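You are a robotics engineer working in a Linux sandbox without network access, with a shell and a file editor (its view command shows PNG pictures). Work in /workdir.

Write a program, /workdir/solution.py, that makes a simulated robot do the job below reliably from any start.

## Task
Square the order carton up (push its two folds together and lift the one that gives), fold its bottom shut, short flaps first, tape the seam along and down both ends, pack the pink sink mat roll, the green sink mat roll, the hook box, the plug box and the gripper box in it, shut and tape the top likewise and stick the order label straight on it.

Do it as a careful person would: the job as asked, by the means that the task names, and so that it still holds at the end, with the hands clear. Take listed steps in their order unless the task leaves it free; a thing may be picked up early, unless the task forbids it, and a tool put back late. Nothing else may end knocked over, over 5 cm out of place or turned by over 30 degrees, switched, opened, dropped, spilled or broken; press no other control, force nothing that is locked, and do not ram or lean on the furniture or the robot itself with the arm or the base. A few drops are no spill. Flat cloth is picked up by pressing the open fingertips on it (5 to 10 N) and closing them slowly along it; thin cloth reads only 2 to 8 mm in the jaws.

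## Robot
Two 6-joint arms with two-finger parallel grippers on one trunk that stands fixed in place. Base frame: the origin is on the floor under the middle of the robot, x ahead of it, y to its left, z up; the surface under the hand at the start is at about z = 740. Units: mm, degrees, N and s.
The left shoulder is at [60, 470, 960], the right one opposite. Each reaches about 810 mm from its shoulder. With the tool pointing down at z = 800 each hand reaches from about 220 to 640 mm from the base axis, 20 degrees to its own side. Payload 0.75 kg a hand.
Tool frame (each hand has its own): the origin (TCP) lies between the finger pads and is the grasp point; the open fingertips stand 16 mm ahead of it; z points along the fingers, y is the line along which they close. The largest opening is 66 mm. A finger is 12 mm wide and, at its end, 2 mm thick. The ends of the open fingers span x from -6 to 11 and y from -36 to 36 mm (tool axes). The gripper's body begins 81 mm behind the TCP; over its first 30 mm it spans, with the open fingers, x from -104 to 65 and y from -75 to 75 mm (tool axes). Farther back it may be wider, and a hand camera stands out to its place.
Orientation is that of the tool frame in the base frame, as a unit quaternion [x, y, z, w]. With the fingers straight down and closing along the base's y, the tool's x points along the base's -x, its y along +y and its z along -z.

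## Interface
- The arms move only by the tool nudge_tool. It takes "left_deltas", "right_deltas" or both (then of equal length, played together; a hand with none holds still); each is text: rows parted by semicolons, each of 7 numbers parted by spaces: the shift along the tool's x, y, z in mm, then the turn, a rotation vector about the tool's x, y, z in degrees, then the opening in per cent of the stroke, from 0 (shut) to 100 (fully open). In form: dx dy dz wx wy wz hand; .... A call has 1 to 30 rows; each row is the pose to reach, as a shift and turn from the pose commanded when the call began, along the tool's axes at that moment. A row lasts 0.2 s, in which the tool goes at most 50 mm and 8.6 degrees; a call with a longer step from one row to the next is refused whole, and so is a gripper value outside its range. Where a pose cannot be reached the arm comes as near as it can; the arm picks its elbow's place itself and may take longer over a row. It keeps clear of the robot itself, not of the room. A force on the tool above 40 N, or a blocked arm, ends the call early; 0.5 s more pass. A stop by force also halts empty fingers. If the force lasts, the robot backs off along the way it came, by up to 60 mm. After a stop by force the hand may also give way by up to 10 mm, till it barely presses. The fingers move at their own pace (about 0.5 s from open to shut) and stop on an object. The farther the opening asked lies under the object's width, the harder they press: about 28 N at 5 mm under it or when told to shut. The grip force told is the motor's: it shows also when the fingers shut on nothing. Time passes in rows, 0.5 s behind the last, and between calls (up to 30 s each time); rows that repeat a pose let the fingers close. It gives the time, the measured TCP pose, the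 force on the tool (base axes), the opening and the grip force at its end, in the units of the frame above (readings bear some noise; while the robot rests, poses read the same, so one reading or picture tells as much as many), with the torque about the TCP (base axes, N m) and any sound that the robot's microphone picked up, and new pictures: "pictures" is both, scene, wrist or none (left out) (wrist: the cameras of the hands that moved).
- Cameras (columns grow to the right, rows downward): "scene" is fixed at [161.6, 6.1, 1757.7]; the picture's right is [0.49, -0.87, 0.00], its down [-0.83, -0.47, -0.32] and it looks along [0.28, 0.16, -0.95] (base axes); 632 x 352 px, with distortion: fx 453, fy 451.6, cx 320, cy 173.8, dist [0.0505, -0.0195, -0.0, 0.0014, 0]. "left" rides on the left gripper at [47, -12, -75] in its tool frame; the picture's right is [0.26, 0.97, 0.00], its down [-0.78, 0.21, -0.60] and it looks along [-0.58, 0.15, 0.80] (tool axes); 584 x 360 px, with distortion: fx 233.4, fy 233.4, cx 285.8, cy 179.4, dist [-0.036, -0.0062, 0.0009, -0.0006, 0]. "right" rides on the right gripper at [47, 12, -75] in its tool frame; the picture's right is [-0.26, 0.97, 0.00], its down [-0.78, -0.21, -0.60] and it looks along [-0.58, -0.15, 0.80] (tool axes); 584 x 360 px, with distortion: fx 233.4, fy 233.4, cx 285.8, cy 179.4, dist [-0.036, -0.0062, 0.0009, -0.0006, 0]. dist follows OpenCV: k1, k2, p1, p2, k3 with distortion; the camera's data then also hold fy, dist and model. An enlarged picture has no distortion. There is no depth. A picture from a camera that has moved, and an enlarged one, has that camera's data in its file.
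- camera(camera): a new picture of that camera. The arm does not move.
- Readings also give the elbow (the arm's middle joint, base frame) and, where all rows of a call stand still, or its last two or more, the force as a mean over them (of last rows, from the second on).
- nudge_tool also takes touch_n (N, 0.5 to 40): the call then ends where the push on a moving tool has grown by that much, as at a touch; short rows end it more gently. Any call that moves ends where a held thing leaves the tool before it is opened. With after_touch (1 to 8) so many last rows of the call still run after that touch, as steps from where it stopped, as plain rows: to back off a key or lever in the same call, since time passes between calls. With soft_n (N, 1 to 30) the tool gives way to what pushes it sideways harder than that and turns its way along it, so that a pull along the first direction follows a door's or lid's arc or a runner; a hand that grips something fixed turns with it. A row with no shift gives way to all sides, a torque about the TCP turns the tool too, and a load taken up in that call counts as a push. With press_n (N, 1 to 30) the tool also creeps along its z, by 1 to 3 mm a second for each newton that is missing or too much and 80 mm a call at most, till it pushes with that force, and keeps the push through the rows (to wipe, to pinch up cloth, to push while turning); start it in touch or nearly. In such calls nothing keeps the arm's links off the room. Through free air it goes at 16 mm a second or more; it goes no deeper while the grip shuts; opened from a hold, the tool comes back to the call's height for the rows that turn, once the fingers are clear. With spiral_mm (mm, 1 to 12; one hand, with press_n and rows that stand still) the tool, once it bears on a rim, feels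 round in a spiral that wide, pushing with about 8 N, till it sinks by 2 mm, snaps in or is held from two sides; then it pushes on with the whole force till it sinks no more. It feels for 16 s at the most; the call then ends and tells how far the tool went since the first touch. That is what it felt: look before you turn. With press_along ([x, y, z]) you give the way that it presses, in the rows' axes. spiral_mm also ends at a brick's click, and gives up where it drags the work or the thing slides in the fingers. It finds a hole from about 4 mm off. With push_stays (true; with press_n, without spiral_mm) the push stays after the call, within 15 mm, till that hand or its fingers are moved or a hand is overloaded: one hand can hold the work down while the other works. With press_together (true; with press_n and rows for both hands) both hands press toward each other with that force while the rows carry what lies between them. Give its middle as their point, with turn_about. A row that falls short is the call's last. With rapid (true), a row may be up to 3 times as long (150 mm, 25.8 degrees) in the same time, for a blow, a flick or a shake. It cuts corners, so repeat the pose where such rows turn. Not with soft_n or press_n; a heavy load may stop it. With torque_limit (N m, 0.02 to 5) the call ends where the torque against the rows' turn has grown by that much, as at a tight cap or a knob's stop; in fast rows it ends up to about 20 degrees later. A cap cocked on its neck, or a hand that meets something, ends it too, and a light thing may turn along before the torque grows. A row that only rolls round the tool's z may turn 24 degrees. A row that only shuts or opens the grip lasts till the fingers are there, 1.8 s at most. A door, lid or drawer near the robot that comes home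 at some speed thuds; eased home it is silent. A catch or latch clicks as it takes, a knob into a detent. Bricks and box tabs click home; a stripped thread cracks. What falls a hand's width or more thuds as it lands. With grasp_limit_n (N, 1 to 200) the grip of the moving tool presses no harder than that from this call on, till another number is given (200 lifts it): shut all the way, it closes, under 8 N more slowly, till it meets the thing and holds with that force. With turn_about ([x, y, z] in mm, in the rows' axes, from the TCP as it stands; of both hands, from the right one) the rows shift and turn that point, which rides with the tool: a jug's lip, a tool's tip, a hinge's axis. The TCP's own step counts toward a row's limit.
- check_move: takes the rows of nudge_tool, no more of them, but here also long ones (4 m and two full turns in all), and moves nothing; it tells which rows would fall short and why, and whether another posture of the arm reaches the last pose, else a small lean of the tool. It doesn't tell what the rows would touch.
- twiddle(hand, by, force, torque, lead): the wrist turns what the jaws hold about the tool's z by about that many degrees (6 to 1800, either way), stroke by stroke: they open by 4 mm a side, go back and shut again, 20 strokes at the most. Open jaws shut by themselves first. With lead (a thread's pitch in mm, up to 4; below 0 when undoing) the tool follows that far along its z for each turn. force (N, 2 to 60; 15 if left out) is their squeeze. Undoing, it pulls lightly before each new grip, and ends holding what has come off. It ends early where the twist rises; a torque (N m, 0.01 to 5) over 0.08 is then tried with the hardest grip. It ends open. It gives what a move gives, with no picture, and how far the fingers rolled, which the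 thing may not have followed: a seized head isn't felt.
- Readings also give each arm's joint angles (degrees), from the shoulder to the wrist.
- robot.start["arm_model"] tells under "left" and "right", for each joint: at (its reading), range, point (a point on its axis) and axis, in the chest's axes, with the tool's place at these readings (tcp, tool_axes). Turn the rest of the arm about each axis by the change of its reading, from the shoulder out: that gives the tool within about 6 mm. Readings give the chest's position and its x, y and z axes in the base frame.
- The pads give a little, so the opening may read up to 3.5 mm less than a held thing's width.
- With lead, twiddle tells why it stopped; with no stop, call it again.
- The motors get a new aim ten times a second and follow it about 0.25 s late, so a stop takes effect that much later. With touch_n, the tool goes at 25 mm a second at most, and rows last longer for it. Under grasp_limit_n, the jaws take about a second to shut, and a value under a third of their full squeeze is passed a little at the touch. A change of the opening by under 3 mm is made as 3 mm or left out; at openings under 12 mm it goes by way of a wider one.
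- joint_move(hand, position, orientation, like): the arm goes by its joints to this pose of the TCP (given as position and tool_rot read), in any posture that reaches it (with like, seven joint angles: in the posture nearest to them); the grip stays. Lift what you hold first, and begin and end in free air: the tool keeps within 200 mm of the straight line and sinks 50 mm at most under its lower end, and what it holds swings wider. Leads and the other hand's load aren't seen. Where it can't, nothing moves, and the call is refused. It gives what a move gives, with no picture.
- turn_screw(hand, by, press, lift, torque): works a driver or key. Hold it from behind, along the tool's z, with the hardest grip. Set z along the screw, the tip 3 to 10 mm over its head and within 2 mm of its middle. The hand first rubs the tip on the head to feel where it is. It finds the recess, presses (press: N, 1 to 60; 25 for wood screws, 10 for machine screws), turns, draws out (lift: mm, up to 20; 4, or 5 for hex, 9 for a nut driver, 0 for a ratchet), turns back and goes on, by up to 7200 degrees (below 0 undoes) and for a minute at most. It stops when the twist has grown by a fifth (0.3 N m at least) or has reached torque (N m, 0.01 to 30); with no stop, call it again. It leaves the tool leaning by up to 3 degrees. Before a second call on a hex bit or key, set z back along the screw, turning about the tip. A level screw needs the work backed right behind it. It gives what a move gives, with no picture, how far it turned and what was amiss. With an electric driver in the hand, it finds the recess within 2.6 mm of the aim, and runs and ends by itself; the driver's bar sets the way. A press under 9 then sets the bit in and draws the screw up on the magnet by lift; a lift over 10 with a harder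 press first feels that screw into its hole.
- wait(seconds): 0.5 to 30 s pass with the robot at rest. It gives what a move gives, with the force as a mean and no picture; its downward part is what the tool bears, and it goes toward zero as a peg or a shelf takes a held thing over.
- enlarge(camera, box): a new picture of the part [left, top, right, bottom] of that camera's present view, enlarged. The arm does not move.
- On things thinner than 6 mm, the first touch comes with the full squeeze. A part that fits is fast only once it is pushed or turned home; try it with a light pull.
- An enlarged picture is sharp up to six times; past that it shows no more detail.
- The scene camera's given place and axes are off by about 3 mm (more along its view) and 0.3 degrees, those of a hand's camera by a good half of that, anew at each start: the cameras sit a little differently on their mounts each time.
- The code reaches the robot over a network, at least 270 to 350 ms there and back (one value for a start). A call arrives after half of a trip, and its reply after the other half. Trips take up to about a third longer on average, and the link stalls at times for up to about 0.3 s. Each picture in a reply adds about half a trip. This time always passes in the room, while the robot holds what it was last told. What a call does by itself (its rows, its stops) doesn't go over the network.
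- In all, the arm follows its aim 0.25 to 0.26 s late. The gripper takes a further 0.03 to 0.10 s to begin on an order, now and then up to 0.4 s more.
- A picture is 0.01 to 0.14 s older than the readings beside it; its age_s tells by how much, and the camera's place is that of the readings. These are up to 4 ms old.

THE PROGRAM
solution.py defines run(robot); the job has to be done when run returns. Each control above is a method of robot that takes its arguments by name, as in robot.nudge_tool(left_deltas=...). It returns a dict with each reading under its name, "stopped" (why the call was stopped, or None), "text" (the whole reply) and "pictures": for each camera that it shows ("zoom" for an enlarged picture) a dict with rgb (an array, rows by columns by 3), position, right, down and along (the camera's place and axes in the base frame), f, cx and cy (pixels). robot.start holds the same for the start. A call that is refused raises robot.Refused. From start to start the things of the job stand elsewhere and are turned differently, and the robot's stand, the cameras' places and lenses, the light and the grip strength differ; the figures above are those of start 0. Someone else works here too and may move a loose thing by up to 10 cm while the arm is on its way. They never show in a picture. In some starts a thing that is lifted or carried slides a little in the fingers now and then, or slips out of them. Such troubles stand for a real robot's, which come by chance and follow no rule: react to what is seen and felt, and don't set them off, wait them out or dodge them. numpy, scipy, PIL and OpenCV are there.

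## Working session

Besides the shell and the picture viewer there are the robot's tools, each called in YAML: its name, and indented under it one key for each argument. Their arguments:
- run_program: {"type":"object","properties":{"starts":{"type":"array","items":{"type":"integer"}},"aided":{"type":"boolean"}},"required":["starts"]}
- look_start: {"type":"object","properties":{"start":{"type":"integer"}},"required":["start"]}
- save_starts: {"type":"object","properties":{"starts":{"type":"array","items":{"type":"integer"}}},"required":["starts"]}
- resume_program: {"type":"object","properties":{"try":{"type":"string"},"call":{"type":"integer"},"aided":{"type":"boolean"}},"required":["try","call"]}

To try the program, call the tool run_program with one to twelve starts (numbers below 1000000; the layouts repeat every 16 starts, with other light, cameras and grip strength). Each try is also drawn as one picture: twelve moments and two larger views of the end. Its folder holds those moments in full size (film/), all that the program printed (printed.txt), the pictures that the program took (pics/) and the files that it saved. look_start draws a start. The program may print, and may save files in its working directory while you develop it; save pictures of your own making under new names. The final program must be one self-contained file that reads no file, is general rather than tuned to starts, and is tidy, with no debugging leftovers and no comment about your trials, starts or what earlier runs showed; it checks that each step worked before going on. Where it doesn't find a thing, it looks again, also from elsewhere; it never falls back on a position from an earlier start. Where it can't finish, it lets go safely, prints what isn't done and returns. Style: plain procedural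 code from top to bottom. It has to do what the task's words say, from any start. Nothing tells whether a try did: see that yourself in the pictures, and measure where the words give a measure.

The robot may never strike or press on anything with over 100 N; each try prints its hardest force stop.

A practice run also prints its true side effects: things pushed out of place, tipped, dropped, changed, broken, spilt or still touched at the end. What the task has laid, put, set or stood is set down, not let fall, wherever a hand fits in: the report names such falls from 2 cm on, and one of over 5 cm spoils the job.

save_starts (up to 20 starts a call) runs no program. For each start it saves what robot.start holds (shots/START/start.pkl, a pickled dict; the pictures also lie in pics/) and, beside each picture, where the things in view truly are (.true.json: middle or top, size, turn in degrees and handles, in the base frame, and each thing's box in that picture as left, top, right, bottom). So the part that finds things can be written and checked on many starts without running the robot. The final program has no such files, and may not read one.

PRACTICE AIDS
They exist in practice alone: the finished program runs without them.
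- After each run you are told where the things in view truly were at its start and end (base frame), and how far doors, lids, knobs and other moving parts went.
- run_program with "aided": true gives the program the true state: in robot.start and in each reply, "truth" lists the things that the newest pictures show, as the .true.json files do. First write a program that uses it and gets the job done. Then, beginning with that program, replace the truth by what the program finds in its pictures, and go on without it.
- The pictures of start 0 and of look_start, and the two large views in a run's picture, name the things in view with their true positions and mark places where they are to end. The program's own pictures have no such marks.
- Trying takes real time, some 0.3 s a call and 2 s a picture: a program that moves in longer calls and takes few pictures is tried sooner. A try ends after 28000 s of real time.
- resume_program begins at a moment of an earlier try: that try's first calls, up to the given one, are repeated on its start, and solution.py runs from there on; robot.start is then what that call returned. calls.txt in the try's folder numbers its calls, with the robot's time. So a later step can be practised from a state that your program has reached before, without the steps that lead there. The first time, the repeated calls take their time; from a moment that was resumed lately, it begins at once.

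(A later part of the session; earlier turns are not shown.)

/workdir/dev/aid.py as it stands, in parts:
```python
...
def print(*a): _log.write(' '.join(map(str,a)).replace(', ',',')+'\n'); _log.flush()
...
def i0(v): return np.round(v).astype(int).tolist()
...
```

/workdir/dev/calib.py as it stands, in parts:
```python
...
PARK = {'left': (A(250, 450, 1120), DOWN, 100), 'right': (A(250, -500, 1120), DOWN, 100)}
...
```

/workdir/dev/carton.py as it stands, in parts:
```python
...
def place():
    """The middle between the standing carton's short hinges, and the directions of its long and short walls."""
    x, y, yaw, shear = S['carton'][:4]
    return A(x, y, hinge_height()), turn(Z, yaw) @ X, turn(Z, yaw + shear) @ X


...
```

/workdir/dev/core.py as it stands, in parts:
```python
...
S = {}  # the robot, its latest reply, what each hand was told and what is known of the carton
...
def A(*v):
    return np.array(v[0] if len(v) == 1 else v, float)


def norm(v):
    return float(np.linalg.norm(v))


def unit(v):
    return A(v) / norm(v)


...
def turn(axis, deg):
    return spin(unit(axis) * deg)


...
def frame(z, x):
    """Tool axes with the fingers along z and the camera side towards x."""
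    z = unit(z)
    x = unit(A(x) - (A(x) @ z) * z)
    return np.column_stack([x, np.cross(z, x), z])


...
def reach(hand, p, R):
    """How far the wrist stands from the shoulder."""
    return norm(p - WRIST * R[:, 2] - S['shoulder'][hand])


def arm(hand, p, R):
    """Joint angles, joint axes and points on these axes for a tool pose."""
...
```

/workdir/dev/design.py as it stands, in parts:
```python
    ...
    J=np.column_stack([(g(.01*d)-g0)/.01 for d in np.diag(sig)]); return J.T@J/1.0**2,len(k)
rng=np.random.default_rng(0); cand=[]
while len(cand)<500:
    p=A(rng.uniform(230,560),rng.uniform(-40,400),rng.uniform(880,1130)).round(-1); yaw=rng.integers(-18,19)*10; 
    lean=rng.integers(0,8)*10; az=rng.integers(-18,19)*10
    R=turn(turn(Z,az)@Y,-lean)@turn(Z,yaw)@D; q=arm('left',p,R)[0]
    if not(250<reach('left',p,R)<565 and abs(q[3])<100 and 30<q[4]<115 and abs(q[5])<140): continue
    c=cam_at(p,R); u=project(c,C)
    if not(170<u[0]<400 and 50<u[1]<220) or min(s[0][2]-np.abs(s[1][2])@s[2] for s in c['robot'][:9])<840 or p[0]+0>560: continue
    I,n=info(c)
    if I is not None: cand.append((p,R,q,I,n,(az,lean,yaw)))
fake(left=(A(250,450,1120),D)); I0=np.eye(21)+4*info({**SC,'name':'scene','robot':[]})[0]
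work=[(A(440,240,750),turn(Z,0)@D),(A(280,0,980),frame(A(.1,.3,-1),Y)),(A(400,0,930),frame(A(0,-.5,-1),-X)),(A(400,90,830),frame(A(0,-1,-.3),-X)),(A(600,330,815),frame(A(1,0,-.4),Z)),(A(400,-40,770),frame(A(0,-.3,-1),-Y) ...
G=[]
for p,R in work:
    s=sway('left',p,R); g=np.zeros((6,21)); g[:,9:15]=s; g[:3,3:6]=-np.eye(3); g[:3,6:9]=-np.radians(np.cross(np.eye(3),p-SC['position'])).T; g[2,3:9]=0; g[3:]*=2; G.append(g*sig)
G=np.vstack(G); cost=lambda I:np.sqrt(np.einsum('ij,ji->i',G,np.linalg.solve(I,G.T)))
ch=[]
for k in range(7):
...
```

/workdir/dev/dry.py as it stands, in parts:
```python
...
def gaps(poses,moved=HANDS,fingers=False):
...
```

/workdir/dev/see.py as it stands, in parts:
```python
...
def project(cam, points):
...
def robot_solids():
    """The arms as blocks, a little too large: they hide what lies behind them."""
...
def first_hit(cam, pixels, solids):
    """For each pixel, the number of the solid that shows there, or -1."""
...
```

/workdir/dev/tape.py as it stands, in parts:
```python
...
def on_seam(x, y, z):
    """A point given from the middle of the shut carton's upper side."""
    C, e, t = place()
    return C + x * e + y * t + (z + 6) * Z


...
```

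```bash
cd /workdir; cat dev/close.py dev/pack.py dev/label.py dev/main.py
```

```text
# ---------------------------------------------------------------- shutting an end

def together(flaps, way, **how):
    return move(**{h: way(f) for h, f in flaps.items()}, **how)


def fold(flaps, peak, rest, pinched=45):
    """Turn pinched flaps part of the way, push them on with one finger, and let them spring back."""
    def pushed(f, angle, off=2):
        return f.push(angle, np.interp(angle, (25, 60, 90), (25, 10, 0)), 100, 66, np.interp(angle, (25, 90), (1, 0.6)) * f.tilt, off)

    together(flaps, lambda f: [f.pinch(a) for a in np.linspace(15, pinched, 4)], step=10, deg=5, give=0)
    T('p45')
    together(flaps, lambda f: [f.pinch(pinched, 100)], hold=2, give=0)
    for angles in np.array_split(np.r_[25:peak:10, peak], 4):
        together(flaps, lambda f: [pushed(f, a) for a in angles], step=10, deg=5, give=15)
        T('fold', angles[-1], pic=angles[-1] == peak)
    together(flaps, lambda f: [*[pushed(f, a, 10) for a in range(peak - 20, rest - 11, -10)], up(pushed(f, rest - 10, 10), 30)], step=15)


def take_long_flaps(where):
    """Pinch both long flaps and set the carton square on a spot by them."""
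    def long_flaps(C, e, t):
        return {h: Flap(C + SIDE[h] * (WIDTH + BOARD) / 2 * t + 4 * Z, SIDE[h] * np.cross(Z, e), -e, 0, 10) for h in HANDS}

    C, e, t = place()
    both, angle = long_flaps(C, e, t), -S['carton'][6:].mean()
    move(step=45, **{h: swing(h, up(f.pinch(angle, 100, lean=15), 110)) for h, f in both.items()})
    together(both, lambda f: [up(f.pinch(angle, 100, lean=15), 60)], fix=1)
    together(both, lambda f: [f.pinch(angle, 100, lean=15)], step=15)
    together(both, lambda f: [f.pinch(max(12, angle))], hold=3, give=0)
    T('pinch', pic=True)
    require(all(map(holds_board, HANDS)), 'the long flaps were missed')
    S['carton'] = A(*where, 90)
    both = long_flaps(*place())
    together(both, lambda f: [f.pinch(max(15, angle))], step=8, hold=1, give=6)
    T('square')
    return both


def flare(where):
    """Bend the long flaps outwards a little, so that a hand fits between them."""
    both = take_long_flaps(where)
    together(both, lambda f: [f.pinch(a) for a in (25, 35, 46, 35, 20)], step=10, deg=5, give=0)
    together(both, lambda f: [f.pinch(20, 50)], hold=2, give=0)
    together(both, lambda f: [back(f.pinch(20, 50), 70)], step=15, give=0)
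    park(*HANDS)
    look((0, 0, -18, -18))


def spread():
    """Bend the long flaps out of the short flaps' way."""
    fold(take_long_flaps(spot()), 105, 50)
    park(*HANDS)
    look((0, 0, -50, -50))


def shut_short():
    """Crease both short flaps inwards; the hand that is not folding steadies the carton."""
    C, e, t = place()
    n = np.cross(t, Z)
    near, far = Flap(C - 122 * e, n, t, 10, 22), Flap(C + 122 * e, -n, -t, 18, 38)
    start = {'left': near.pinch(0, 80), 'right': far.pinch(0, 80, lean=12)}
    flaps(0, 0, -50, -50)
    move(step=45, **{h: swing(h, up(back(start[h], 60), 40)) for h in HANDS})
    move(**{h: [back(start[h], 60)] for h in HANDS}, fix=1)
    move(step=15, **{h: [start[h]] for h in HANDS})
    move(left=[at('left', 0)], right=[far.pinch(12)], hold=3, give=0)
    T('pinch', pic=True)
    require(all(map(holds_board, HANDS)), 'the short flaps were missed')
    flaps(None, 12, -50, -50)
    fold({'left': near}, 122, 70)
    flaps(70, None, -50, -50)
    R = frame(0.5 * n - 0.15 * t - 0.87 * Z, -n)
    go('left', tip(C - 160 * e + 70 * Z, R, 100), tip(C - 140 * e - 15 * Z, R, 100), step=20)
    go('left', tip(C - 124 * e - 15 * Z, R, 100), step=8, give=0)
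    fold({'right': far}, 122, 70, 36 if S['upright'] else 45)
    flaps(66, 66, -50, -50)


def hold_short():
    """Hold both short flaps down with the left hand's open fingers between their edges."""
    def between_flaps(x, z):
        return tip(C + x * e + 57 * t + z * Z, turn(e, -5) @ frame(-Z, -t), 100)

    def aside(x, y, z, lean):
        return tip(C + x * e + y * t + z * Z, frame(sin(lean) * t - cos(lean) * Z, -t), 0)

    C, e, t = look((66, 66, -50, -50))
    far = Flap(C + 122 * e, -e, -t, 18, 27)
    go('right', far.push(60, 0, 0, 45, off=22))
    go('right', *[far.push(a, 0, 0, 45) for a in (65, 80, 95, 105)], step=10, give=8)
    T('hold')
    flaps(66, 105, -50, -50)
    go('left', up(back(at('left'), 30), 70), between_flaps(-60, 70), between_flaps(-24, 45))
    go('left', between_flaps(-24, 10), between_flaps(-22, -18), step=10, give=5)
    T('near')
    go('left', between_flaps(0, -20), step=6, give=5)
    T('wedge', pic=True)
    flaps(105, 105, -50, -50)
    go('right', aside(85, -55, 20, 25), aside(75, -110, 85, 35), aside(45, -185, 85, 60), step=20)
    T('free')


def shut_long():
    """Fold the long flaps over the short ones, and leave the left hand pressing both down at the seam."""
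    C, e, t = look((100, 100, -50, -50))
    right = Flap(C - (WIDTH + BOARD) / 2 * t + 4 * Z, t, -e, 102, 54, -1)
    first = right.pinch(-50, 100, 60, lean=-32)
    above = (first[0] + 60 * right.way(-45), *first[1:])
    go('right', up(above, 20), above)
    go('right', first, step=12)
    go('right', right.pinch(-42, 0, 60, lean=-32), right.pinch(-32, 0, 60), step=7, hold=2, give=0)
    T('pinch', pic=True)
    require(holds_board('right'), 'the right long flap was missed')
    flaps(105, 105, -50, None)
    for angles in ((-20, -10, 0), (12, 24, 36), (46, 55)):
        go('right', *[right.pinch(a, 0, 60) for a in angles], step=10, deg=5, give=10)
        T('right', angles[-1])
    flaps(90, 90, -50, 55)
    left = Flap(C + (WIDTH + BOARD) / 2 * t + 4 * Z, -t, -e, -20, 28)
    first = left.pinch(-50, 100, 64, lean=-40)
    go('left', up(at('left'), 45), shifted(at('left'), A(0, 30, 90, 0, 0, 0)), step=15)
    go('left', (first[0] + 60 * left.way(-45), *first[1:]))
    go('left', first, step=12)
    T('left -50', pic=True)
    flaps(90, 90, None, 55)
    for angles in ((-50, -40, -30, -20), (-10, 0, 10), (22, 34, 45)):
        go('left', *[left.push(a, -30, 100, 62) for a in angles], step=10, deg=5, give=15)
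        T('left', angles[-1])
    flaps(90, 90, 65, 65)
    move(left=[left.push(53, -20, 100, 60), left.push(61, -7, 100, 58)], right=[right.pinch(a, 0, 60) for a in (58, 59)],
         step=8, deg=5, give=20)
    T('65', pic=True)
    grip('right', 25)
    go('right', (at('right')[0] - 38 * e + 8 * Z, at('right')[1]), step=12, give=0)
    go('right', shifted(at('right'), A(0, -150, 70, 0, 0, 0)))
    flaps(90, 90, 90, 90)
    for _ in range(3):
        go('left', tip(C + 15 * e + 6 * Z, frame(sin(30) * e - cos(30) * Z, -e), 100), step=6, give=45)
        T('down')
    look([90] * 4)


# ---------------------------------------------------------------- turning over and packing

PACKING_SPOT = A(378, 5, 0)

# For each article: the hand, where it is to lie in the carton, where it is held along its length, and the tilt towards the robot.
GOODS = {
    'pink sink mat roll': ('left', (0, -26), 0, 10),
    'green sink mat roll': ('left', (0, 26), -15, 10),
    'hook box': ('right', (68, 0), -22, 25),
    'plug box': ('right', (-5, 0), 0, 10),
    'gripper box': ('right', (-71, 0), 18, -7),
}
HAND_CORNERS = A([[0, 80, -73], [0, -80, -73], [-110, 0, -90], [72, 0, -73]])


def turn_over():
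    """Clamp the carton between the fingertips of both hands and roll it onto its taped bottom, in two quarter turns."""
    def clamp(centre, angle, tilt=0, off=0):
        M = turn(Z, yaw * max(0, 1 - angle / 90)) @ turn(Y, -angle)
        return {h: tip(centre + SIDE[h] * (WIDTH / 2 + BOARD + 1 + off) * M[:, 1],
                       M @ turn(X, SIDE[h] * tilt) @ frame(-SIDE[h] * Y, Z), 100) for h in HANDS}

    def carry(*clamps, **how):
        move(**{h: [c[h] for c in clamps] for h in HANDS}, **how)

    def press(newtons):
        for h in HANDS:
            bear(h, SIDE[h] * newtons * Y, 16 * Z)

    def quarter(start, angle, end, tilt):
        carry(clamp(start, angle, off=9), step=20, fix=2)
        for newtons in (4, 10):
            press(newtons)
            carry(clamp(start, angle), step=4, hold=1, give=0)
        T('clamp', round(norm(pose('left')[0] - pose('right')[0])), pic=True)
        carry(clamp(A(*start[:2], TABLE + 235), angle), step=12, give=0)
        T('lifted', round(norm(pose('left')[0] - pose('right')[0])), pic=True)
        require(norm(pose('left')[0] - pose('right')[0]) > WIDTH + 28, 'the carton slipped from between the hands')
        carry(*[clamp(A(*end[:2], TABLE + 235), angle + a) for a in range(10, 91, 10)], deg=5, give=0)
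        T('rolled', round(norm(pose('left')[0] - pose('right')[0])), pic=True)
        carry(clamp(end + 25 * Z, angle + 90, tilt / 2), step=12, give=6, free=Y)
        T('above', pic=True)
        carry(clamp(end - 3 * Z, angle + 90, tilt), step=4, hold=1, give=0)
        T('down', pic=True)
        press(0)
        carry(clamp(end, angle + 90, tilt, 12), step=4, give=0)

    C, e, _ = look([90] * 4)
    yaw, start = S['carton'][2], C + 20 * e - 28 * Z
    middle, end = A(*start[:2], TABLE + 144), PACKING_SPOT + A(-20, 0, TABLE + 87)
    move(step=45, **{h: swing(h, w) for h, w in clamp(start + 110 * Z, 0, 10, 40).items()})
    quarter(start, 0, middle, 0)
    quarter(middle + 53 * X, 90, end, -16)
    carry(clamp(end + 40 * Z, 180, -25, 35), clamp(end + 150 * Z, 180, -25, 50), step=20)
    park(*HANDS)
    S['upright'], S['carton'] = True, A(*PACKING_SPOT[:2], 0, 90)
    look([0] * 4)


def height(name):
    _, size, middle = THINGS[name]
    return middle + size[2] / 2


def holding(name, centre, axes, *opening):
    """The hand's pose for an article with this middle and these axes."""
    _, _, along, tilt = GOODS[name]
    high = 7 if 'roll' in name else height(name) / 2 - 3
    return (centre + axes @ A(along, 0, high), axes @ turn(Y, -tilt) @ DOWN, *opening)


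def best_grasp(name, place, rise=0):
    """The way to take an article that keeps the hand off the carton's flaps; `rise` lifts it along its approach."""
    hand, size = GOODS[name][0], THINGS[name][1]
    side, options = SIDE[hand], []
    for more in (0, 90, 180, 270) if size[0] == size[1] else (0, 180):
        for lean in (0, 10, 20, 30):
            axes = turn(X, -side * lean) @ turn(Z, place[2] + more)
            p, R = holding(name, A(*place[:2], TABLE + height(name) / 2), axes)
            corners = p + HAND_CORNERS @ R.T
            crowding = max(0, 125 - (side * (corners[:, 1] - S['carton'][1])).min()) + max(0, corners[:, 0].max() - 690)
            cost = 2 * crowding + lean / 2 + strain(hand, p, R) + strain(hand, p + 120 * Z, R)
            options.append((cost, p + rise * axes[:, 2], R))
    return (*min(options, key=lambda option: option[0])[1:], min(100, (size[1] + 22) / 0.66))


def pick(name):
    hand = GOODS[name][0]
    place = hover(name, hand, lambda place, rise: best_grasp(name, place, rise))
    go(hand, best_grasp(name, place), step=10, fix=1)
    grip(hand, 0, grasp_limit_n=12)
    wait(1)
    T('gripped', name, pic=True, hands=hand)
    return go(hand, (*best_grasp(name, place, 60)[:2], 0), step=15, hold=1, give=0) and width(hand) > 20


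def stow(name):
    """Set the held article down in the carton."""
    def inside(y, z, lean):
        return holding(name, A(*C[:2], TABLE + z) + x * e + y * t, turn(e, lean) @ turn(Z, S['carton'][2]))

    hand, (x, y), _, _ = GOODS[name]
    C, e, t = place()
    floor, lean = 2 * BOARD + height(name) / 2, y / 2
    way = [inside(15 * SIDE[hand], 230, -15 * SIDE[hand]), inside(0.2 * y, 130, 0.2 * lean), inside(0.7 * y, floor + 35, 0.8 * lean)]
    held = (go(hand, up(at(hand), TABLE + 255 - at(hand)[0][2])) and go(hand, *swing(hand, way[0]), fix=1)
            and go(hand, *way[1:], step=15, fix=1) and go(hand, inside(y, floor + 6, lean), inside(y, floor - 2, lean), step=6, hold=1, give=0))
    T('stowed', name, held, pic=True, hands=hand)
    grip(hand, min(100, (THINGS[name][1][1] + 9) / 0.66))
    if held and 'roll' in name:
        # Open the fingers beside the roll, to roll it to the wall and leave a lane for the boxes.
        low = tip(A(*C[:2], TABLE + 20), frame(0.18 * e - Z, -e), 0)
        go(hand, back(at(hand), 38), step=12, give=0)
        go(hand, up(low, 42), hold=2, fix=1)
        go(hand, low, *[(*low[:2], opening) for opening in range(10, 101, 10)], step=10, give=0)
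        T('parted', pic=True, hands='left')
        go(hand, up(at(hand, 60), 5), way[1], way[0], step=15, give=0)
    elif held:
        go(hand, back(at(hand), 30), *way[::-1], step=15, give=0)


def packed(name):
    """Whether enough of the article's colour shows inside the carton."""
    tint, size, _ = THINGS[name]
    C, e, t = look((0, 0, -18, -18))
    cam, step = view('scene', C, 200), 3
    x, y = np.meshgrid(np.arange(-115, 116, step), np.arange(-80, 81, step))
    level = A(*C[:2], TABLE + height(name)) + x[..., None] * e + y[..., None] * t
    share = sample(tint(cam['rgb']).astype(np.float32), project(cam, level)).sum() * step ** 2 / size[:2].prod()
    T('note', 'packed', name, round(share, 2))
    return share > 0.3


def pack():
    flare(PACKING_SPOT)
    for name, (hand, *_) in GOODS.items():
        for _ in range(4):
            if pick(name):
                stow(name)
            grip(hand, max(S['opening'][hand], 50), grasp_limit_n=200)
            park(hand)
            if packed(name):
                break
        else:
            raise Trouble(f'the {name} could not be packed')
        ck(name[:4])
        T('note', [(k, i0(v['centre'])) for v in S['robot'].truth for k in [v['name'][:4]] if k in ('sink','hook','plug','grip') and abs(v['centre'][1]) < 150])


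# ---------------------------------------------------------------- the label

LABEL = THINGS['label'][1]
BITE = 11  # how far the fingertips reach over its edge


def at_label(edge, yaw, pitch, skew, *opening):
    """The left hand's pose for a label whose near edge is here and which points down by `pitch`."""
    axes = turn(Z, yaw) @ turn(Y, pitch)
    return tip(edge + BITE * axes[:, 0], axes @ turn(Z, skew) @ frame(X, Y), *opening)


def drooping(edge, yaw, pitch):
    """The label as it hangs from the fingers."""
    out = []
    for droop in (0, 10, 16, 18):
        axes = turn(Z, yaw) @ turn(Y, pitch + droop)
        out.append(solid(edge + LABEL[0] / 8 * axes[:, 0], axes, LABEL[0] / 4 + 0.5, *LABEL[1:]))
        edge = edge + LABEL[0] / 4 * axes[:, 0]
    return out


def take_label():
    """Pinch the end that overhangs the feeder and draw the label off; gives how askew it is held."""
    def before(place, out, high, *opening):
        yaw = wrap(place[2], 180)
        edge = A(*place[:2], TABLE + height('label') + high) - (LABEL[0] / 2 + out) * turn(Z, yaw) @ X
        return at_label(edge, yaw, 20, max(0, 2 - yaw), *opening)

    place = hover('label', 'left', lambda place, rise: before(place, 35, rise - 25, 40), 'scene')
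    go('left', before(place, 30, 3, 40), fix=1)
    go('left', before(place, 0, 3, 40), step=8, fix=1)
    grip('left', 0)
    T('label', LB(), pic=True, hands='left')
    go('left', before(place, 10, 10), before(place, 30, 25), before(place, 100, 70), before(place, 160, 170), step=8, give=0)
    return max(0, 2 - wrap(place[2], 180))


def stick_label():
    """Lay the label on the left long flap, far end first, and press it down all over."""
    def held(ahead, high, pitch, *opening):
        return at_label(edge + ahead * e + high * Z + off * A(1, 1, 0), yaw + off[2], pitch, skew, *opening)

    def finger(x, y, high):
        return tip(edge + x * e + y * t + high * Z, turn(e, 35) @ turn(Z, yaw) @ DOWN, 0)

    def hanging():
        """How far the label hangs off its place; None if it is not in the fingers."""
        cams, goal = [view('scene', edge + 50 * e + 50 * Z, 100)], np.r_[(edge + 10 * e)[:2], yaw]
        seen, ((found, shown),) = fit(lambda x: (drooping(A(*x[:2], edge[2] + 65), x[2], 10), cams), goal, (10, 10, 8), WHITE,
                                      spans=(35, 20, 10, 5, 3), spacing=6)
        T('note', 'hanging', f1(seen - goal), found, shown, LB())
        return seen - goal if found > 0.4 * shown else None

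    C, e, t = look([90] * 4)
    edge, yaw, off = C + 6 * Z + 42 * t - LABEL[0] / 2 * e, S['carton'][2], np.zeros(3)
    for _ in range(3):
        skew = take_label()
        go('left', held(10, 120, 10), held(10, 65, 10), step=20, fix=1)
        error = hanging()
        if error is not None:
            break
        go('left', held(10, 120, 10, 100))
        park('left')
    for _ in range(4):
        require(error is not None, 'the label did not stay in the fingers')
        if norm(error) < 2:
            break
        off -= error
        go('left', held(10, 65, 10), hold=1, fix=1)
        error = hanging()
    go('left', held(10, 45, 10), held(5, 30, 15), held(1, 16, 20), step=5, give=0)
    T('laid', LB(), pic=True, hands='left')
    go('right', *swing('right', finger(95, 0, 80)), fix=1)
    go('right', finger(95, 0, 15), fix=1)
    bear('right', 6 * Z, 16 * Z)
    go('right', finger(95, 0, 0), step=5, give=0)
    go('left', held(1, 16, 20, 15), hold=2, give=0)
    go('left', held(-25, 18, 20), step=4, give=0)
    T('let go', LB(), pic=True)
    go('left', held(-40, 90, 20), step=15, give=0)
    park('left')
    for x in (100, 71, 43, 14):
        for y in (-24, 0, 24):
            bear('right')
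            go('right', up(at('right'), 14), finger(x, y, 14), step=15, give=0)
            bear('right', 6 * Z, 16 * Z)
            go('right', finger(x, y, 0), step=7, give=0)
        T('dab', x, LB(), hands='right')
    bear('right')
    go('right', up(at('right'), 40), step=10, give=0)
    park('right')
    C, e, t = look([90] * 4)
    cams, goal = [view('scene', C + 42 * t, 100)], np.r_[(C + 42 * t)[:2], S['carton'][2]]
    seen, ((found, shown),) = fit(lambda x: ([solid(A(*x[:2], edge[2]), turn(Z, x[2]), *LABEL)], cams), goal, (10, 10, 8), WHITE, spacing=6)
    T('note', 'stuck', f1(seen - goal), found, shown, LB())
    require(found > 0.7 * shown and (abs(seen - goal) < (15, 8, 4)).all(), 'the label is not stuck straight on the carton')


# ---------------------------------------------------------------- the job

def seal():
    spread()
    ck('s1' if S['upright'] else 's0')
    shut_short()
    hold_short()
    shut_long()
    ck('c1' if S['upright'] else 'c0')
    tape()
    ck('t1' if S['upright'] else 't0')


def let_go():
    """Open the fingers and lift both hands clear."""
    for h in HANDS:
        S['loads'][h].clear()
        grip(h, 100, grasp_limit_n=200)
        park(h)


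def job(first=0):
    steps = [('calibrate', calibrate), ('square the carton up', square_up), ('stand it up', stand_up), ('shut and tape the bottom', seal),
             ('turn it over', turn_over), ('pack the goods', pack), ('shut and tape the top', seal), ('stick the label on', stick_label)]
    for k, (name, step) in enumerate(steps):
        if k < first:
            continue
        try:
            step()
            ck(str(k + 1))
        except Trouble as trouble:
            print(f'Stopped, as {trouble}. Not done: ' + '; '.join(name for name, _ in steps[k:]) + '.')
            snap((420, 0, 830), 330); hcam('left'); hcam('right')
            return
    print('ALL DONE')
```

```bash
cd /workdir; cat dev/aid.py c.sh t.sh sum.sh last.sh dry.sh dev/e44.py dev/full.py; cat /tmp/d4.py /tmp/d8.py; cat dev/dry.py dev/model.py
```

```text
import pickle,base64,zlib
_log=open('log.txt','w')
def print(*a): _log.write(' '.join(map(str,a)).replace(', ',',')+'\n'); _log.flush()
def f1(v): return np.round(A(v),1).tolist()
def i0(v): return np.round(v).astype(int).tolist()
class Proxy:
    def __init__(s,r): s.r=r; s.truth=r.start.get('truth',[]); s.fresh=False
    def __getattr__(s,k):
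        f=getattr(s.r,k)
        if k in('start','Refused'): return f
        def call(**a):
            o=f(**a); s.fresh=bool(o.get('truth'))
            if s.fresh: s.truth=o['truth']
            if k=='nudge_tool':
                x=[l for l in o['text'].split('\n') if l.strip() and not l.startswith(('left_','right_','time_s','chest','truth','done','ran all','right joints','left joints','stops so'))]
                if x: print('   >>',' | '.join(x)[:200])
            return o
        return call
def ck(name):
    wait(0.5)
    d={k:v for k,v in S.items() if k not in('robot','reply')}; d['time']=S['reply']['time_s']
    d['lens']={**d['lens'],'rgb':np.zeros(d['lens']['rgb'].shape,np.uint8)}
    pickle.dump(d,open(f'ck_{name}.pkl','wb'))
def resume(robot):
    S.update(pickle.loads(zlib.decompress(base64.b64decode(CK)))); S['robot']=Proxy(robot); S['reply']=robot.start; S.setdefault('heard',[])
def snap(P=(420,0,830),w=230): return picture('scene',A(P),w)
def hcam(h): return picture(h)
def hzoom(h,P,w):
    p0,R=pose(h); s=SIDE[h]
    c=project(dict(position=p0+R@A(47,-12*s,-75),right=R@unit([0.26*s,0.97,0]),down=R@unit([-.78,.21*s,-.6]),along=R@unit([-.58,.15*s,.8]),f=233.4,cx=285.8,cy=179.4),P)
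    try: return S['robot'].enlarge(camera=h,box=[int(max(0,c[0]-w)),int(max(0,c[1]-w*.6)),int(min(584,c[0]+w)),int(min(360,c[1]+w*.6))])['pictures']['zoom']
    except S['robot'].Refused as e: print(e)
def truth(): return {t['name'].replace('order carton ',''):t for t in S['robot'].truth}
def short(k): return {'left bottom flap':'LB','right bottom flap':'RB','front bottom flap':'FB','back bottom flap':'BB','left top flap':'LT','right top flap':'RT','front top flap':'FT','back top flap':'BT','left wall':'sh','right wall':'sh'}.get(k)
def told():
    Tt=truth()
    s=' '.join(f"{k}={v:.0f}" for k,v in sorted({short(k):t['now'] for k,t in Tt.items() if short(k) and 'now' in t}.items()) if abs(v)>2.5)
    if 'back wall' in Tt and 'sh=' not in s: s+=f" sh={180-Tt['back wall']['now']:.0f}"
    if 'inside' in Tt: s+=f" in{i0(Tt['inside']['top'])},{Tt['inside']['yaw']:.0f}"
    return s
def T(tag,*more,pic=False,hands=HANDS):
    if tag in('calib','recognise','lay out','note'): return print(tag,*more)
    if pic: snap()
    s=' '.join(map(str,(tag,*more)))+f" t={S['reply'].get('time_s'):.0f}"
    for h in ([hands] if isinstance(hands,str) else hands):
        s+=f" |{h[0]} p{i0(pose(h)[0])} m{i0(miss(h))} u{i0(S['push'][h][:3])} F{i0(force(h))} w{width(h):.0f}"
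    print(s,'|| '+told() if S['robot'].fresh else '')
_looks=[]
def LOOK(model,guess,spread,cams,x,found):
    print('  look',model.__name__,i0(guess),'->',f1(x[:4]),i0(x[4:]),i0(found),'||',told())
    _looks.append(dict(model=model.__name__,upright=S.get('upright'),guess=A(guess),spread=spread,x=x,truth=S['robot'].truth,cams=[{**c,'rgb':np.clip(c['rgb'],0,255).astype(np.uint8)} for c in cams]))
    pickle.dump(_looks,open('looks.pkl','wb'))
def flaps(*a): pass
def TWIST(): return 'tz%.2f/%.2f q4=%d'%(rotvec(reading('right')[1].T@S['told']['right'][1])[2]/5,A(S['reply']['right_wrist_torque'])@reading('right')[1][:,2],S['reply']['right_joint angles'][4])
_guns=[]
def PEEK(): print('peek',GUN([view('scene',roller()+S['aim']['right'][1][:,0]*90,150),view('left'),view('right')]))
def GUN(cams=None):
    if cams: _guns.append(([{**c,'rgb':np.clip(c['rgb'],0,255).astype(np.uint8)} for c in cams],pose('right'),truth(),S['seat'].copy(),S['panels'])); pickle.dump(_guns,open('gun.pkl','wb'))
    g=truth().get('red tape gun'); p,R=pose('right')
    if not g: return 'nogun'
    return f"handle{f1(R.T@(A(g['handles'][0])-p))} centre{f1(R.T@(A(g['centre'])-p))}"
def WHERE(name):
    return [i0(t['centre']) for t in S['robot'].truth if t['name'][-8:]==name[-8:]]
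def LB(): return [(i0(x['centre']),round(x['yaw']+90,1),x.get('tilt'),i0(x['foot_top_z'])) for x in S['robot'].truth if x['name']=='order label']
_walls=[]
def WALL(cam,edge,t):
    y,z=np.meshgrid(np.arange(-70,70,.7),np.arange(10,-110,-.7))
    im=sample(cam['rgb'],project(cam,edge+y[...,None]*t+z[...,None]*Z)); im=np.clip(im*(170/np.percentile(im,90)),0,255).astype(np.uint8)
    for k in range(0,110,20): cv2.line(im,(0,int((10+k)/.7)),(10,int((10+k)/.7)),(255,0,0))
    _walls.append(im); cv2.imwrite('walls.png',np.hstack(_walls)[...,::-1])
def RL():
    Tt=truth(); g=Tt.get('red tape gun'); c=Tt.get('inside')
    if not g or not c: return ''
    yaw=wrap(c['yaw'],180); M=turn(Z,yaw); cen,h=A(g['centre']),A(g['handles'][0])
    R=pose('right')[1]; d=unit(cen-h); n=R@gun_in_hand(S['seat'])[1][:,2]; n=unit(n-(n@d)*d)
    u=turn(n,-np.degrees(np.arctan2(18,88.5)))@d; v=np.cross(n,u)
    r=cen+141.5*u-51*v; top=hinge_height()+6
    return 'true',i0(M.T@(r-A(*c['top'][:2],top))),'low',g['foot_top_z'][0]-top,'n',f1(M.T@n*57.3)[::2]
#!/bin/bash
cd /workdir; cat $(for f in $(cat dev/parts) aid $1; do echo dev/$f.py; done) > solution.py
if [ -n "$2" ]; then python3 - $2 $3 >> solution.py <<'P'
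import sys,glob,pickle,base64,zlib
D=glob.glob(f'runs/{sys.argv[1]}*')[0]
f=glob.glob(f'{D}/**/ck_{sys.argv[2]}.pkl',recursive=True)[0]
b=open(f,'rb').read(); t=pickle.loads(b)['time']
c=min((abs(float(l.split()[1])-t),int(l.split()[0])) for l in open(D+'/calls.txt') if 'wait' in l)
print('CK=%r'%base64.b64encode(zlib.compress(b)).decode())
print(D,'call',c[1],file=sys.stderr)
P
fi
#!/bin/bash
cd /workdir; D=${1:-$(ls -d runs/* | sort | tail -1)}; sed 's/||.*//; s/|r p.*F/F/; s/ tz[^/]*\// /; s/ low.* n / /' $D/log.txt | grep -v '^left\|^peek\|^recog'| tr '\n' '~' | sed 's/   >> heard: \([a-z,]*\)~/\1 /g' | tr '~' '\n' | cut -c1-130
#!/bin/bash
# short report of the newest n runs
cd /workdir; for D in $(ls -d runs/* | sort | tail -n ${1:-1}); do echo "== $D"; grep -E "${G:-Stopped|ALL DONE|STOP|note (walls|stuck)|Trace}" $D/log.txt | cut -c1-${W:-170}; done
#!/bin/bash
# print the log of the newest run and make a montage of its pictures
cd /workdir; D=$(ls -dt runs/* | head -1); echo $D; cut -c1-${W:-260} $(find $D -name log.txt) | tail -n ${N:-200}
F=$(ls $D/pics/*.png | grep -v '/000_' | grep -E "${G:-zoom}" | tail -n ${1:-12})
[ -n "$F" ] && python3 mont.py pics/m.png ${C:-3} ${SC:-0.8} $F
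#!/bin/bash
# ./dry.sh files... <<< code
cd /tmp; python3 -c "
import sys
for f in open('/workdir/dev/parts').read().split()+['aid']+sys.argv[1:]+['dry']: exec(compile(open('/workdir/dev/'+f+'.py').read().replace(\"print('REACH'\",\"(0\"),f,'exec'))
exec(sys.stdin.read())" "$@"
def run(robot):
    resume(robot)
    try:
        take_gun(); ck('g'); tape(); put_gun_back(); ck('t0'); look([90]*4); T('note', 'walls', taped_down(-1), taped_down(1))
    except Trouble as e: print(e)
def run(robot):
    begin(robot); S['robot']=Proxy(robot); S['upright']=False
    job()
S['upright']=UP; S['carton']=A(405 if UP else 400,-12,YAW,90); C,e,t=place()
dry(tip(C + 15 * e + 6 * Z, frame(sin(30) * e - cos(30) * Z, -e), 100),PARK['right'],ang=[90]*4,C=C,more={k:STUFF[k] for k in ('feeder',)}); DRY['lim']=8
DRY['things']['tape gun']=A(492,-345,0)
def see_gun(): pass
def PEEK(): pass
def RL(): return ''
class H(list):
    def count(s,k): return 9
    def __contains__(s,k): return True
S['heard']=H()
def width(h): return 22
take_gun(); CARRIED['right']=gunparts(); tape(); put_gun_back()
def view(*a): raise StopIteration
for up_,x,y in ((False,395,-20),(True,404,-10)):
  for end in (-1,1):
    S['upright']=up_; S['carton']=A(x,y,-4,90,90,90,90,90); C,e,t=place()
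    dry(PARK['left'],PARK['right'],ang=[90]*4,C=C,more={k:STUFF[k] for k in ('feeder',)}); DRY['lim']=30
    try: taped_down(end)
    except StopIteration: 
        p,R=pose('left'); print('  cam',i0(p+R@A(47,-12,-75)-C),i0(arm('left',p,R)[0]))
"""dry run: exec this after core+aid+steps; fake robot that follows exactly and reports clearances"""
import itertools,sys,builtins
from scipy.spatial import cKDTree
print=builtins.print
def boxpts(lo,hi,step=10):
    g=[np.linspace(l,h,max(2,int(np.ceil((h-l)/step))+1)) for l,h in zip(lo,hi)]
    P=np.array(list(itertools.product(*g))); on=((P==lo)|(P==hi)).any(1); return P[on]
_pc={}
def parts(h,g):
    if (h,g) in _pc: return _pc[h,g]
    s=SIDE[h]; w=33*g/100; out={}; F=[]
    for z in np.arange(16,-74,-6.):
        t=min(1,(16-z)/66); x0,x1=-6-24*t,11+19*t; th=2+30*t
        for x in np.linspace(x0,x1,5):
            for y in (0,th/2,th): F.append((x,w+y,z))
    F=np.array(F); out['f']=np.vstack([F,F*[1,-1,1]])
    out['rail']=boxpts((-25,-76,-105),(25,76,-73))
    out['d405']=np.vstack([boxpts((-104,-22,-140),(-60,22,-90)),boxpts((-60,-15,-135),(-25,15,-105))])
    out['cam']=boxpts((25,-12*s-12,-100),(68,-12*s+12,-72))
    out['body']=boxpts((-35,-35,-235),(35,35,-105),14)
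    _pc[h,g]=out; return out
_fa=boxpts((-22,-25,-300),(22,25,0),16)
GUNHELD=HELD; CARRIED={}
def cloud(h,p,R,g=0):
    out={k:v@R.T+p for k,v in {**parts(h,g),**CARRIED.get(h,{})}.items()}
    q,ax,pt=arm(h,p,R); out['arm']=_fa@frame(ax[3],Z+.01*X).T+pt[3]
    return out
def boxdist(P,c,M,half):
    d=np.abs((P-c)@M)-half; return (np.linalg.norm(np.maximum(d,0),axis=1)+np.minimum(d.max(1),0)).min()
def panels(C,ang,M=np.eye(3)):
    out={}
    for k,n,dist,half,dz,a in (('near',X,122,81,0,ang[0]),('far',-X,122,81,0,ang[1]),('left',-Y,86.5,121,4,ang[2]),('right',Y,86.5,121,4,ang[3])):
        n=M@n; H=C-n*dist+dz*Z; t=np.cross(Z,n)
        if a is not None:
            d=sin(a)*n+cos(a)*Z
            out[k+'F']=(H+43*d,np.column_stack([d,t,np.cross(d,t)]),A(43,half,2))
        out[k+'W']=(H-50*Z,np.column_stack([Z,t,n]),A(50,half+4,2))
    return out
ROOM={'table':(A(600,0,690),np.eye(3),A(335,600,50)),'plat':(A(0,0,700),np.eye(3),A(185,600,133)),'leaf':(A(734,-20,872),turn(Y,36),A(3,210,165))}
DRY={'C':A(400,0,923),'ang':[0,0,-50,-50],'lim':12}
def gaps(poses,moved=HANDS,fingers=False):
    cl={h:cloud(h,*v) for h,v in poses.items()}; res={}
    B={**ROOM,**(panels(DRY['C'],DRY['ang']) if DRY['ang'] else {}),**DRY.get('more',{})}
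    for h in moved:
        if h not in cl: continue
        for k,P in cl[h].items():
            for b,bx in B.items():
                if k=='f' and not fingers and b not in ROOM: continue
                res[f'{h[0]}.{k}-{b}']=boxdist(P,*bx)
    if len(cl)==2:
        for k,P in cl['left'].items():
            Tr=cKDTree(P)
            for j,Q in cl['right'].items(): res[f'l.{k}-r.{j}']=Tr.query(Q,distance_upper_bound=60)[0].min()-8
    return res
def limits(h,p,R):
    q=arm(h,p,R)[0]; return f"{h[0]}:{reach(h,p,R):.0f}{np.round(q[3:]).astype(int).tolist()}".replace(' ','')
def check(tag,fingers=False,**poses):
    r=gaps(poses,fingers=fingers)
    print(tag,*[limits(h,*v[:2]) for h,v in poses.items()],*[f'{n}={d:.0f}' for n,d in sorted(r.items(),key=lambda x:x[1])[:5] if d<DRY['lim']+10])
def _reply():
    r={'stopped':None,'time_s':0,'text':''}
    for h in HANDS:
        p,R=S['told'][h]; r.update({h+'_position':p,h+'_tool_rot':Rotation.from_matrix(R).as_quat(),h+'_force':np.zeros(3),h+'_gripper_width':.66*S['opening'][h]})
    S['reply']=r
def lead(*a): return np.zeros(6)
def send(rows,options):
    sh={h:0 for h in rows}; worst={}; top={h:0 for h in rows}; qs={h:[] for h in rows}
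    for k in range(len(next(iter(rows.values())))):
        for h in rows:
            S['told'][h],S['opening'][h]=rows[h][k][:2],rows[h][k][2]; top[h]=max(top[h],reach(h,*S['told'][h])); qs[h].append(arm(h,*S['told'][h])[0][3:]); sh[h]=max(sh[h],arm(h,*S['told'][h])[0][1])
        for n,d in gaps({h:(*S['told'][h],S['opening'][h]) for h in HANDS},rows).items(): worst[n]=min(worst.get(n,99),d)
    f=sys._getframe(1)
    while f.f_code.co_name in('move','go','grip'): f=f.f_back
    print(f'{f.f_code.co_name}:{f.f_lineno}',*[f"{h[0]}:{top[h]:.0f}{np.round(np.abs(qs[h]).max(0)).astype(int).tolist()}".replace(' ','')+('!!' if top[h]>592 or np.abs(qs[h]).max()>165 else '')+(f' SH{sh[h]:.0f}' if sh[h]>64 else '') for h in rows],*[f'{n}={d:.0f}' for n,d in sorted(worst.items(),key=lambda x:x[1])[:4] if d<DRY['lim']])
    _reply()
def dry(left,right,**k):
    DRY.update(k); S['shoulder']={h:A(60,470*SIDE[h],960) for h in HANDS}
    S['aim']={'left':left[:2],'right':right[:2]}; S['told']=dict(S['aim']); S['opening']={'left':left[2],'right':right[2]}
    for key in ('heading','trim','push'): S[key]={h:np.zeros(6) for h in HANDS}
    S['loads']={h:{} for h in HANDS}; _reply()
def T(*a,**k): pass
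def ck(*a): pass
def snap(*a,**k): pass
def wait(*a): pass
def hcam(*a): pass
def hzoom(*a): pass
def box(zh=None): return DRY['C'].copy(),X,Y
def flaps(*a): DRY['ang']=list(a)
S['shoulder']={h:A(60,470*SIDE[h],960) for h in HANDS}; S['errors']={'scene':np.zeros(6),'left':np.zeros(12),'right':np.zeros(12)}

def GL(*a,**k): pass
def gunparts():
    th=np.radians(np.arange(0,360,15)); P=[]
    for w in (-25,0,25):
        P+=[(-105+54*np.cos(a),60+54*np.sin(a),w) for a in th]
    roll=A(P); handle=boxpts((-290,22,-20),(-170,44,20)); plate=A([(u,v,-29) for u in range(-180,0,10) for v in (np.interp(u,[-180,-60,0],[15,-3,-6]),np.interp(u,[-180,-105,-12,0],[45,70,24,5]))])
    f=lambda P:(P-GUN_GRIP)@globals()['GUNHELD'].T
    return dict(roll=f(roll),handle=f(handle),plate=f(plate))
def measure(model,guess,*a,**k): S['carton']=A(guess); return A(guess)
def LOOK(*a): pass
STUFF={'rolls':(A(440,350,760),np.eye(3),A(120,65,20)),'boxes':(A(440,-235,757),np.eye(3),A(150,40,18)),'gun':(A(460,-380,770),np.eye(3),A(160,70,30)),'feeder':(A(640,330,777),np.eye(3),A(75,60,38))}
def hover(name,hand,over):
    p=DRY['things'][name]; go(hand,*swing(hand,over(p))); return p
DRY['things']={'tape gun':A(492,-345,0)}
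def TWIST(): return ''
def hover(name,hand,over):
    p=DRY['things'][name]; go(hand,*swing(hand,over(p,120))); go(hand,*swing(hand,over(p,45))); return p
"""offline clearance model: gripper point clouds against boxes"""
import numpy as np, itertools, os
os.chdir('/tmp')
exec(open('/workdir/dev/lib.py').read().split('import pickle,base64')[0])
src=open('/workdir/dev/lib.py').read(); exec(src[src.index('tip=lambda'):src.index('def gunlog')])
def boxpts(lo,hi,step=9):
    g=[np.linspace(l,h,max(2,int(np.ceil((h-l)/step))+1)) for l,h in zip(lo,hi)]
    P=np.array(list(itertools.product(*g))); on=((P==lo)|(P==hi)).any(1); return P[on]
def parts(h,g):
    s=1 if h=='left' else -1; w=33*g/100; out={}
    F=[]
    for z in np.arange(16,-74,-6.):
        t=min(1,(16-z)/66); x0,x1=-6-24*t,11+19*t; th=2+30*t
        for x in np.linspace(x0,x1,5):
            for y in (0,th/2,th): F.append((x,w+y,z))
    F=np.array(F); out['f+']=F; out['f-']=F*[1,-1,1]
    out['rail']=boxpts((-25,-76,-105),(25,76,-73))
    out['d405']=np.vstack([boxpts((-104,-22,-140),(-60,22,-90)),boxpts((-60,-15,-135),(-25,15,-105))])
    out['cam']=boxpts((25,-12*s-12,-100),(68,-12*s+12,-72))
    out['body']=boxpts((-35,-35,-235),(35,35,-105),14)
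    return out
def cloud(h,p,R,g=0):
    out={k:v@R.T+p for k,v in parts(h,g).items()}
    q=ik(h,p,R)
    if q is not None:
        s=1 if h=='left' else -1; w=p-199.7*R[:,2]; az=rad(-s*q[0]); fo=rad(q[1]+q[2])
        d=A(np.cos(az)*np.sin(fo),np.sin(az)*np.sin(fo),np.cos(fo)); F=frame(d,Z+.01*X)
        out['arm']=boxpts((-22,-25,-300),(22,25,0),16)@F.T+w
    return out
def boxdist(P,c,M,half):
    d=np.abs((P-c)@M)-half; return (np.linalg.norm(np.maximum(d,0),axis=1)+np.minimum(d.max(1),0)).min()
def panels(C,ang,M=np.eye(3)):
    """C: centre of the short hinge plane; ang: near, far, left, right flap angles"""
    out={}
    for k,n,dist,half,dz,a in (('near',X,122,81,0,ang[0]),('far',-X,122,81,0,ang[1]),('left',-Y,86.5,121,4,ang[2]),('right',Y,86.5,121,4,ang[3])):
        n=M@n; H=C-n*dist+dz*Z; d=np.sin(rad(a))*n+np.cos(rad(a))*Z; t=np.cross(Z,n)
        out[k+'F']=(H+43*d,np.column_stack([d,t,np.cross(d,t)]),A(43,half,2))
        out[k+'W']=(H-50*Z,np.column_stack([Z,t,n]),A(50,half+4,2))
    out['table']=(A(600,0,690),np.eye(3),A(335,600,50)); out['plat']=(A(0,0,700),np.eye(3),A(185,600,133))
    return out
def check(tag,poses,boxes,skip=(),lim=20):
    from scipy.spatial import cKDTree
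    cl={h:cloud(h,*v) for h,v in poses.items()}; res=[]
    for h,c in cl.items():
        for k,P in c.items():
            for b,B in boxes.items():
                if (h[0]+k[0],b) in skip: continue
                d=boxdist(P,*B)
                if d<lim: res.append((round(d),f'{h[0]}.{k}-{b}'))
    if len(cl)==2:
        for k,P in cl['left'].items():
            T=cKDTree(P)
            for j,Q in cl['right'].items():
                d=T.query(Q)[0].min()
                if d<lim+10: res.append((round(d),f'l.{k}-r.{j}'))
    rs=' '.join(f"{h[0]}:{np.linalg.norm(v[0]-199.7*v[1][:,2]-A(60,470 if h=='left' else -470,960)):.0f}{'' if ik(h,*v[:2]) is None else np.round(ik(h,*v[:2])[3:]).astype(int).tolist()}" for h,v in poses.items())
    print(tag,rs,' '.join(f'{n}={d}' for d,n in sorted(res)[:5]))
```

```bash
cd /workdir; cat > /tmp/d8.py <<'E'
import itertools
def lcam(p,R):
    return dict(position=p+R@A(47,-12,-75),right=R@unit([0.26,0.97,0]),down=R@unit([-.78,.21,-.6]),along=R@unit([-.58,.15,.8]),f=233.4,cx=285.8,cy=179.4)
def score(end,pos,R,verbose=False):
    worst=[]
    for up_,x,y in ((False,395,-20),(True,410,-12)):
        S['upright']=up_; S['carton']=A(x,y,-4,90,90,90,90,90); C,e,t=place(); M=turn(Z,-4)
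        p=on_seam(*pos); RR=M@R
        dry((p,RR,100),PARK['right'],ang=[90]*4,C=C,more={k:STUFF[k] for k in ('feeder',)})
        q=arm('left',p,RR)[0]; rc=reach('left',p,RR)
        if rc>575 or q[1]>62 or abs(q[3])>150 or not 20<q[4]<118 or abs(q[5])>160: return None
        cam=lcam(p,RR); W=A([on_seam(end*124,yy,-zz) for yy in (-44,-20,0,20,44) for zz in (0,30,60)])
        px=project(cam,W)
        if ((px<12)|(px>A(572,348))).any(): return None
        if (first_hit(cam,px,robot_solids()[:9])>=0).any(): return None
        d=cam['position']-W; ang=np.degrees(np.arcsin(end*(d@e)/np.linalg.norm(d,axis=1))).min()
        g=min(gaps({'left':(p,RR,100)},('left',),fingers=True).values())
        worst.append((ang,g,rc,np.linalg.norm(d,axis=1).max()))
    w=A(worst); return w[:,0].min(),w[:,1].min(),w[:,2].max(),w[:,3].max()
for end in (1,-1):
    out=[]
    for x,y,z in itertools.product((150,170,190),(60,90,120),(20,45,70)):
        for zt in (20,35,50,65):
            for roll_ in (-60,-30,0,30,60):
                for ze in ((0,15,30) if end>0 else (-15,0,15)):
                    R=turn(Y,-ze)@turn(X,-zt)@frame(-Z,end*X)@turn(Z,roll_)
                    s=score(end,(end*x,y,z),R)
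                    if s and s[1]>25: out.append((round(s[0]),(x,y,z),zt,roll_,ze,i0(s[1:])))
    for o in sorted(out,key=lambda o:-o[0])[:8]: print(end,o)
E
time ./dry.sh < /tmp/d8.py
```

```text
1 (17, (190, 90, 20), 35, -30, 30, [44, 559, 256])
1 (16, (190, 90, 45), 35, -30, 30, [54, 565, 270])
1 (15, (170, 90, 45), 50, 0, 30, [57, 539, 266])
1 (15, (170, 120, 45), 65, 0, 30, [62, 534, 289])
1 (15, (170, 120, 70), 50, 30, 15, [80, 565, 301])
1 (15, (170, 120, 70), 65, 0, 30, [78, 535, 302])
1 (15, (190, 120, 45), 35, -30, 30, [72, 552, 293])
1 (14, (150, 60, 45), 50, 30, 15, [47, 564, 238])
-1 (31, (190, 60, 45), 20, 30, 15, [43, 411, 247])
-1 (29, (190, 60, 20), 20, 30, 0, [27, 420, 233])
-1 (29, (190, 60, 70), 20, 30, 15, [63, 423, 264])
-1 (27, (190, 60, 45), 20, 30, 0, [43, 431, 249])
-1 (27, (190, 60, 45), 20, 60, 15, [36, 411, 250])
-1 (26, (190, 90, 20), 35, 30, 0, [35, 351, 257])
-1 (26, (190, 90, 20), 50, 30, 0, [39, 308, 258])
-1 (26, (190, 120, 20), 65, 0, 15, [26, 238, 280])
real	0m8.799s
user	0m8.521s
sys	0m0.136s
```

```bash
cd /workdir; python3 - <<'E'
s=open('/tmp/d8.py').read()
s=s[:s.index('for end in (1,-1)')]+'''
rng=np.random.default_rng(0)
def f(end,v):
    R=turn(Y,-v[5])@turn(X,-v[3])@frame(-Z,end*X)@turn(Z,v[4])
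    s=score(end,(end*v[0],v[1],v[2]),R)
    if not s: return -1e9,s
    return min(s[0],35)-s[3]/15-max(0,35-s[1])*2-max(0,s[2]-565),s
for end,v0s in ((1,[(190,90,20,35,-30,30),(170,90,45,50,0,30),(150,60,45,50,30,15),(170,60,30,80,0,0)]),(-1,[(190,60,45,20,30,15),(190,90,20,50,30,0)])):
  for v0 in v0s:
    v=A(v0); b,sb=f(end,v)
    for it in range(2500):
        w=v+rng.normal(size=6)*A(10,15,12,10,12,8)*rng.choice([.3,1,2])
        c,sc=f(end,w)
        if c>b: v,b,sb=w,c,sc
    R=turn(Y,-v[5])@turn(X,-v[3])@frame(-Z,end*X)@turn(Z,v[4])
    print(end,i0(v),round(b,1),sb and i0(sb),np.round(R[:,2],2),np.round(R[:,0],2))
'''
open('/tmp/d8.py','w').write(s)
E
time ./dry.sh < /tmp/d8.py
```

```text
1 [207, 76, 31, 34, -28, 41] 1.9 [19, 35, 559, 253] [ 0.54 -0.56 -0.63] [0.84 0.4  0.37]
1 [214, 75, 51, 46, -16, 50] 2.0 [20, 39, 548, 268] [ 0.53 -0.72 -0.45] [0.77 0.19 0.61]
1 [173, 40, 45, 50, 2, 35] 0.8 [16, 36, 554, 231] [ 0.37 -0.77 -0.52] [ 0.8  -0.03  0.61]
1 [170, 60, 30, 80, 0, 0] -1000000000.0 None [ 0.   -0.98 -0.17] [1. 0. 0.]
-1 [157, -10, 37, -3, 16, 44] 23.2 [43, 36, 513, 177] [ 0.69  0.05 -0.72] [-0.7   0.28 -0.66]
-1 [166, -7, 33, 4, 13, 50] 23.4 [49, 36, 480, 174] [ 0.76 -0.07 -0.65] [-0.62  0.23 -0.75]
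real	0m31.292s
user	0m31.227s
sys	0m0.034s
```

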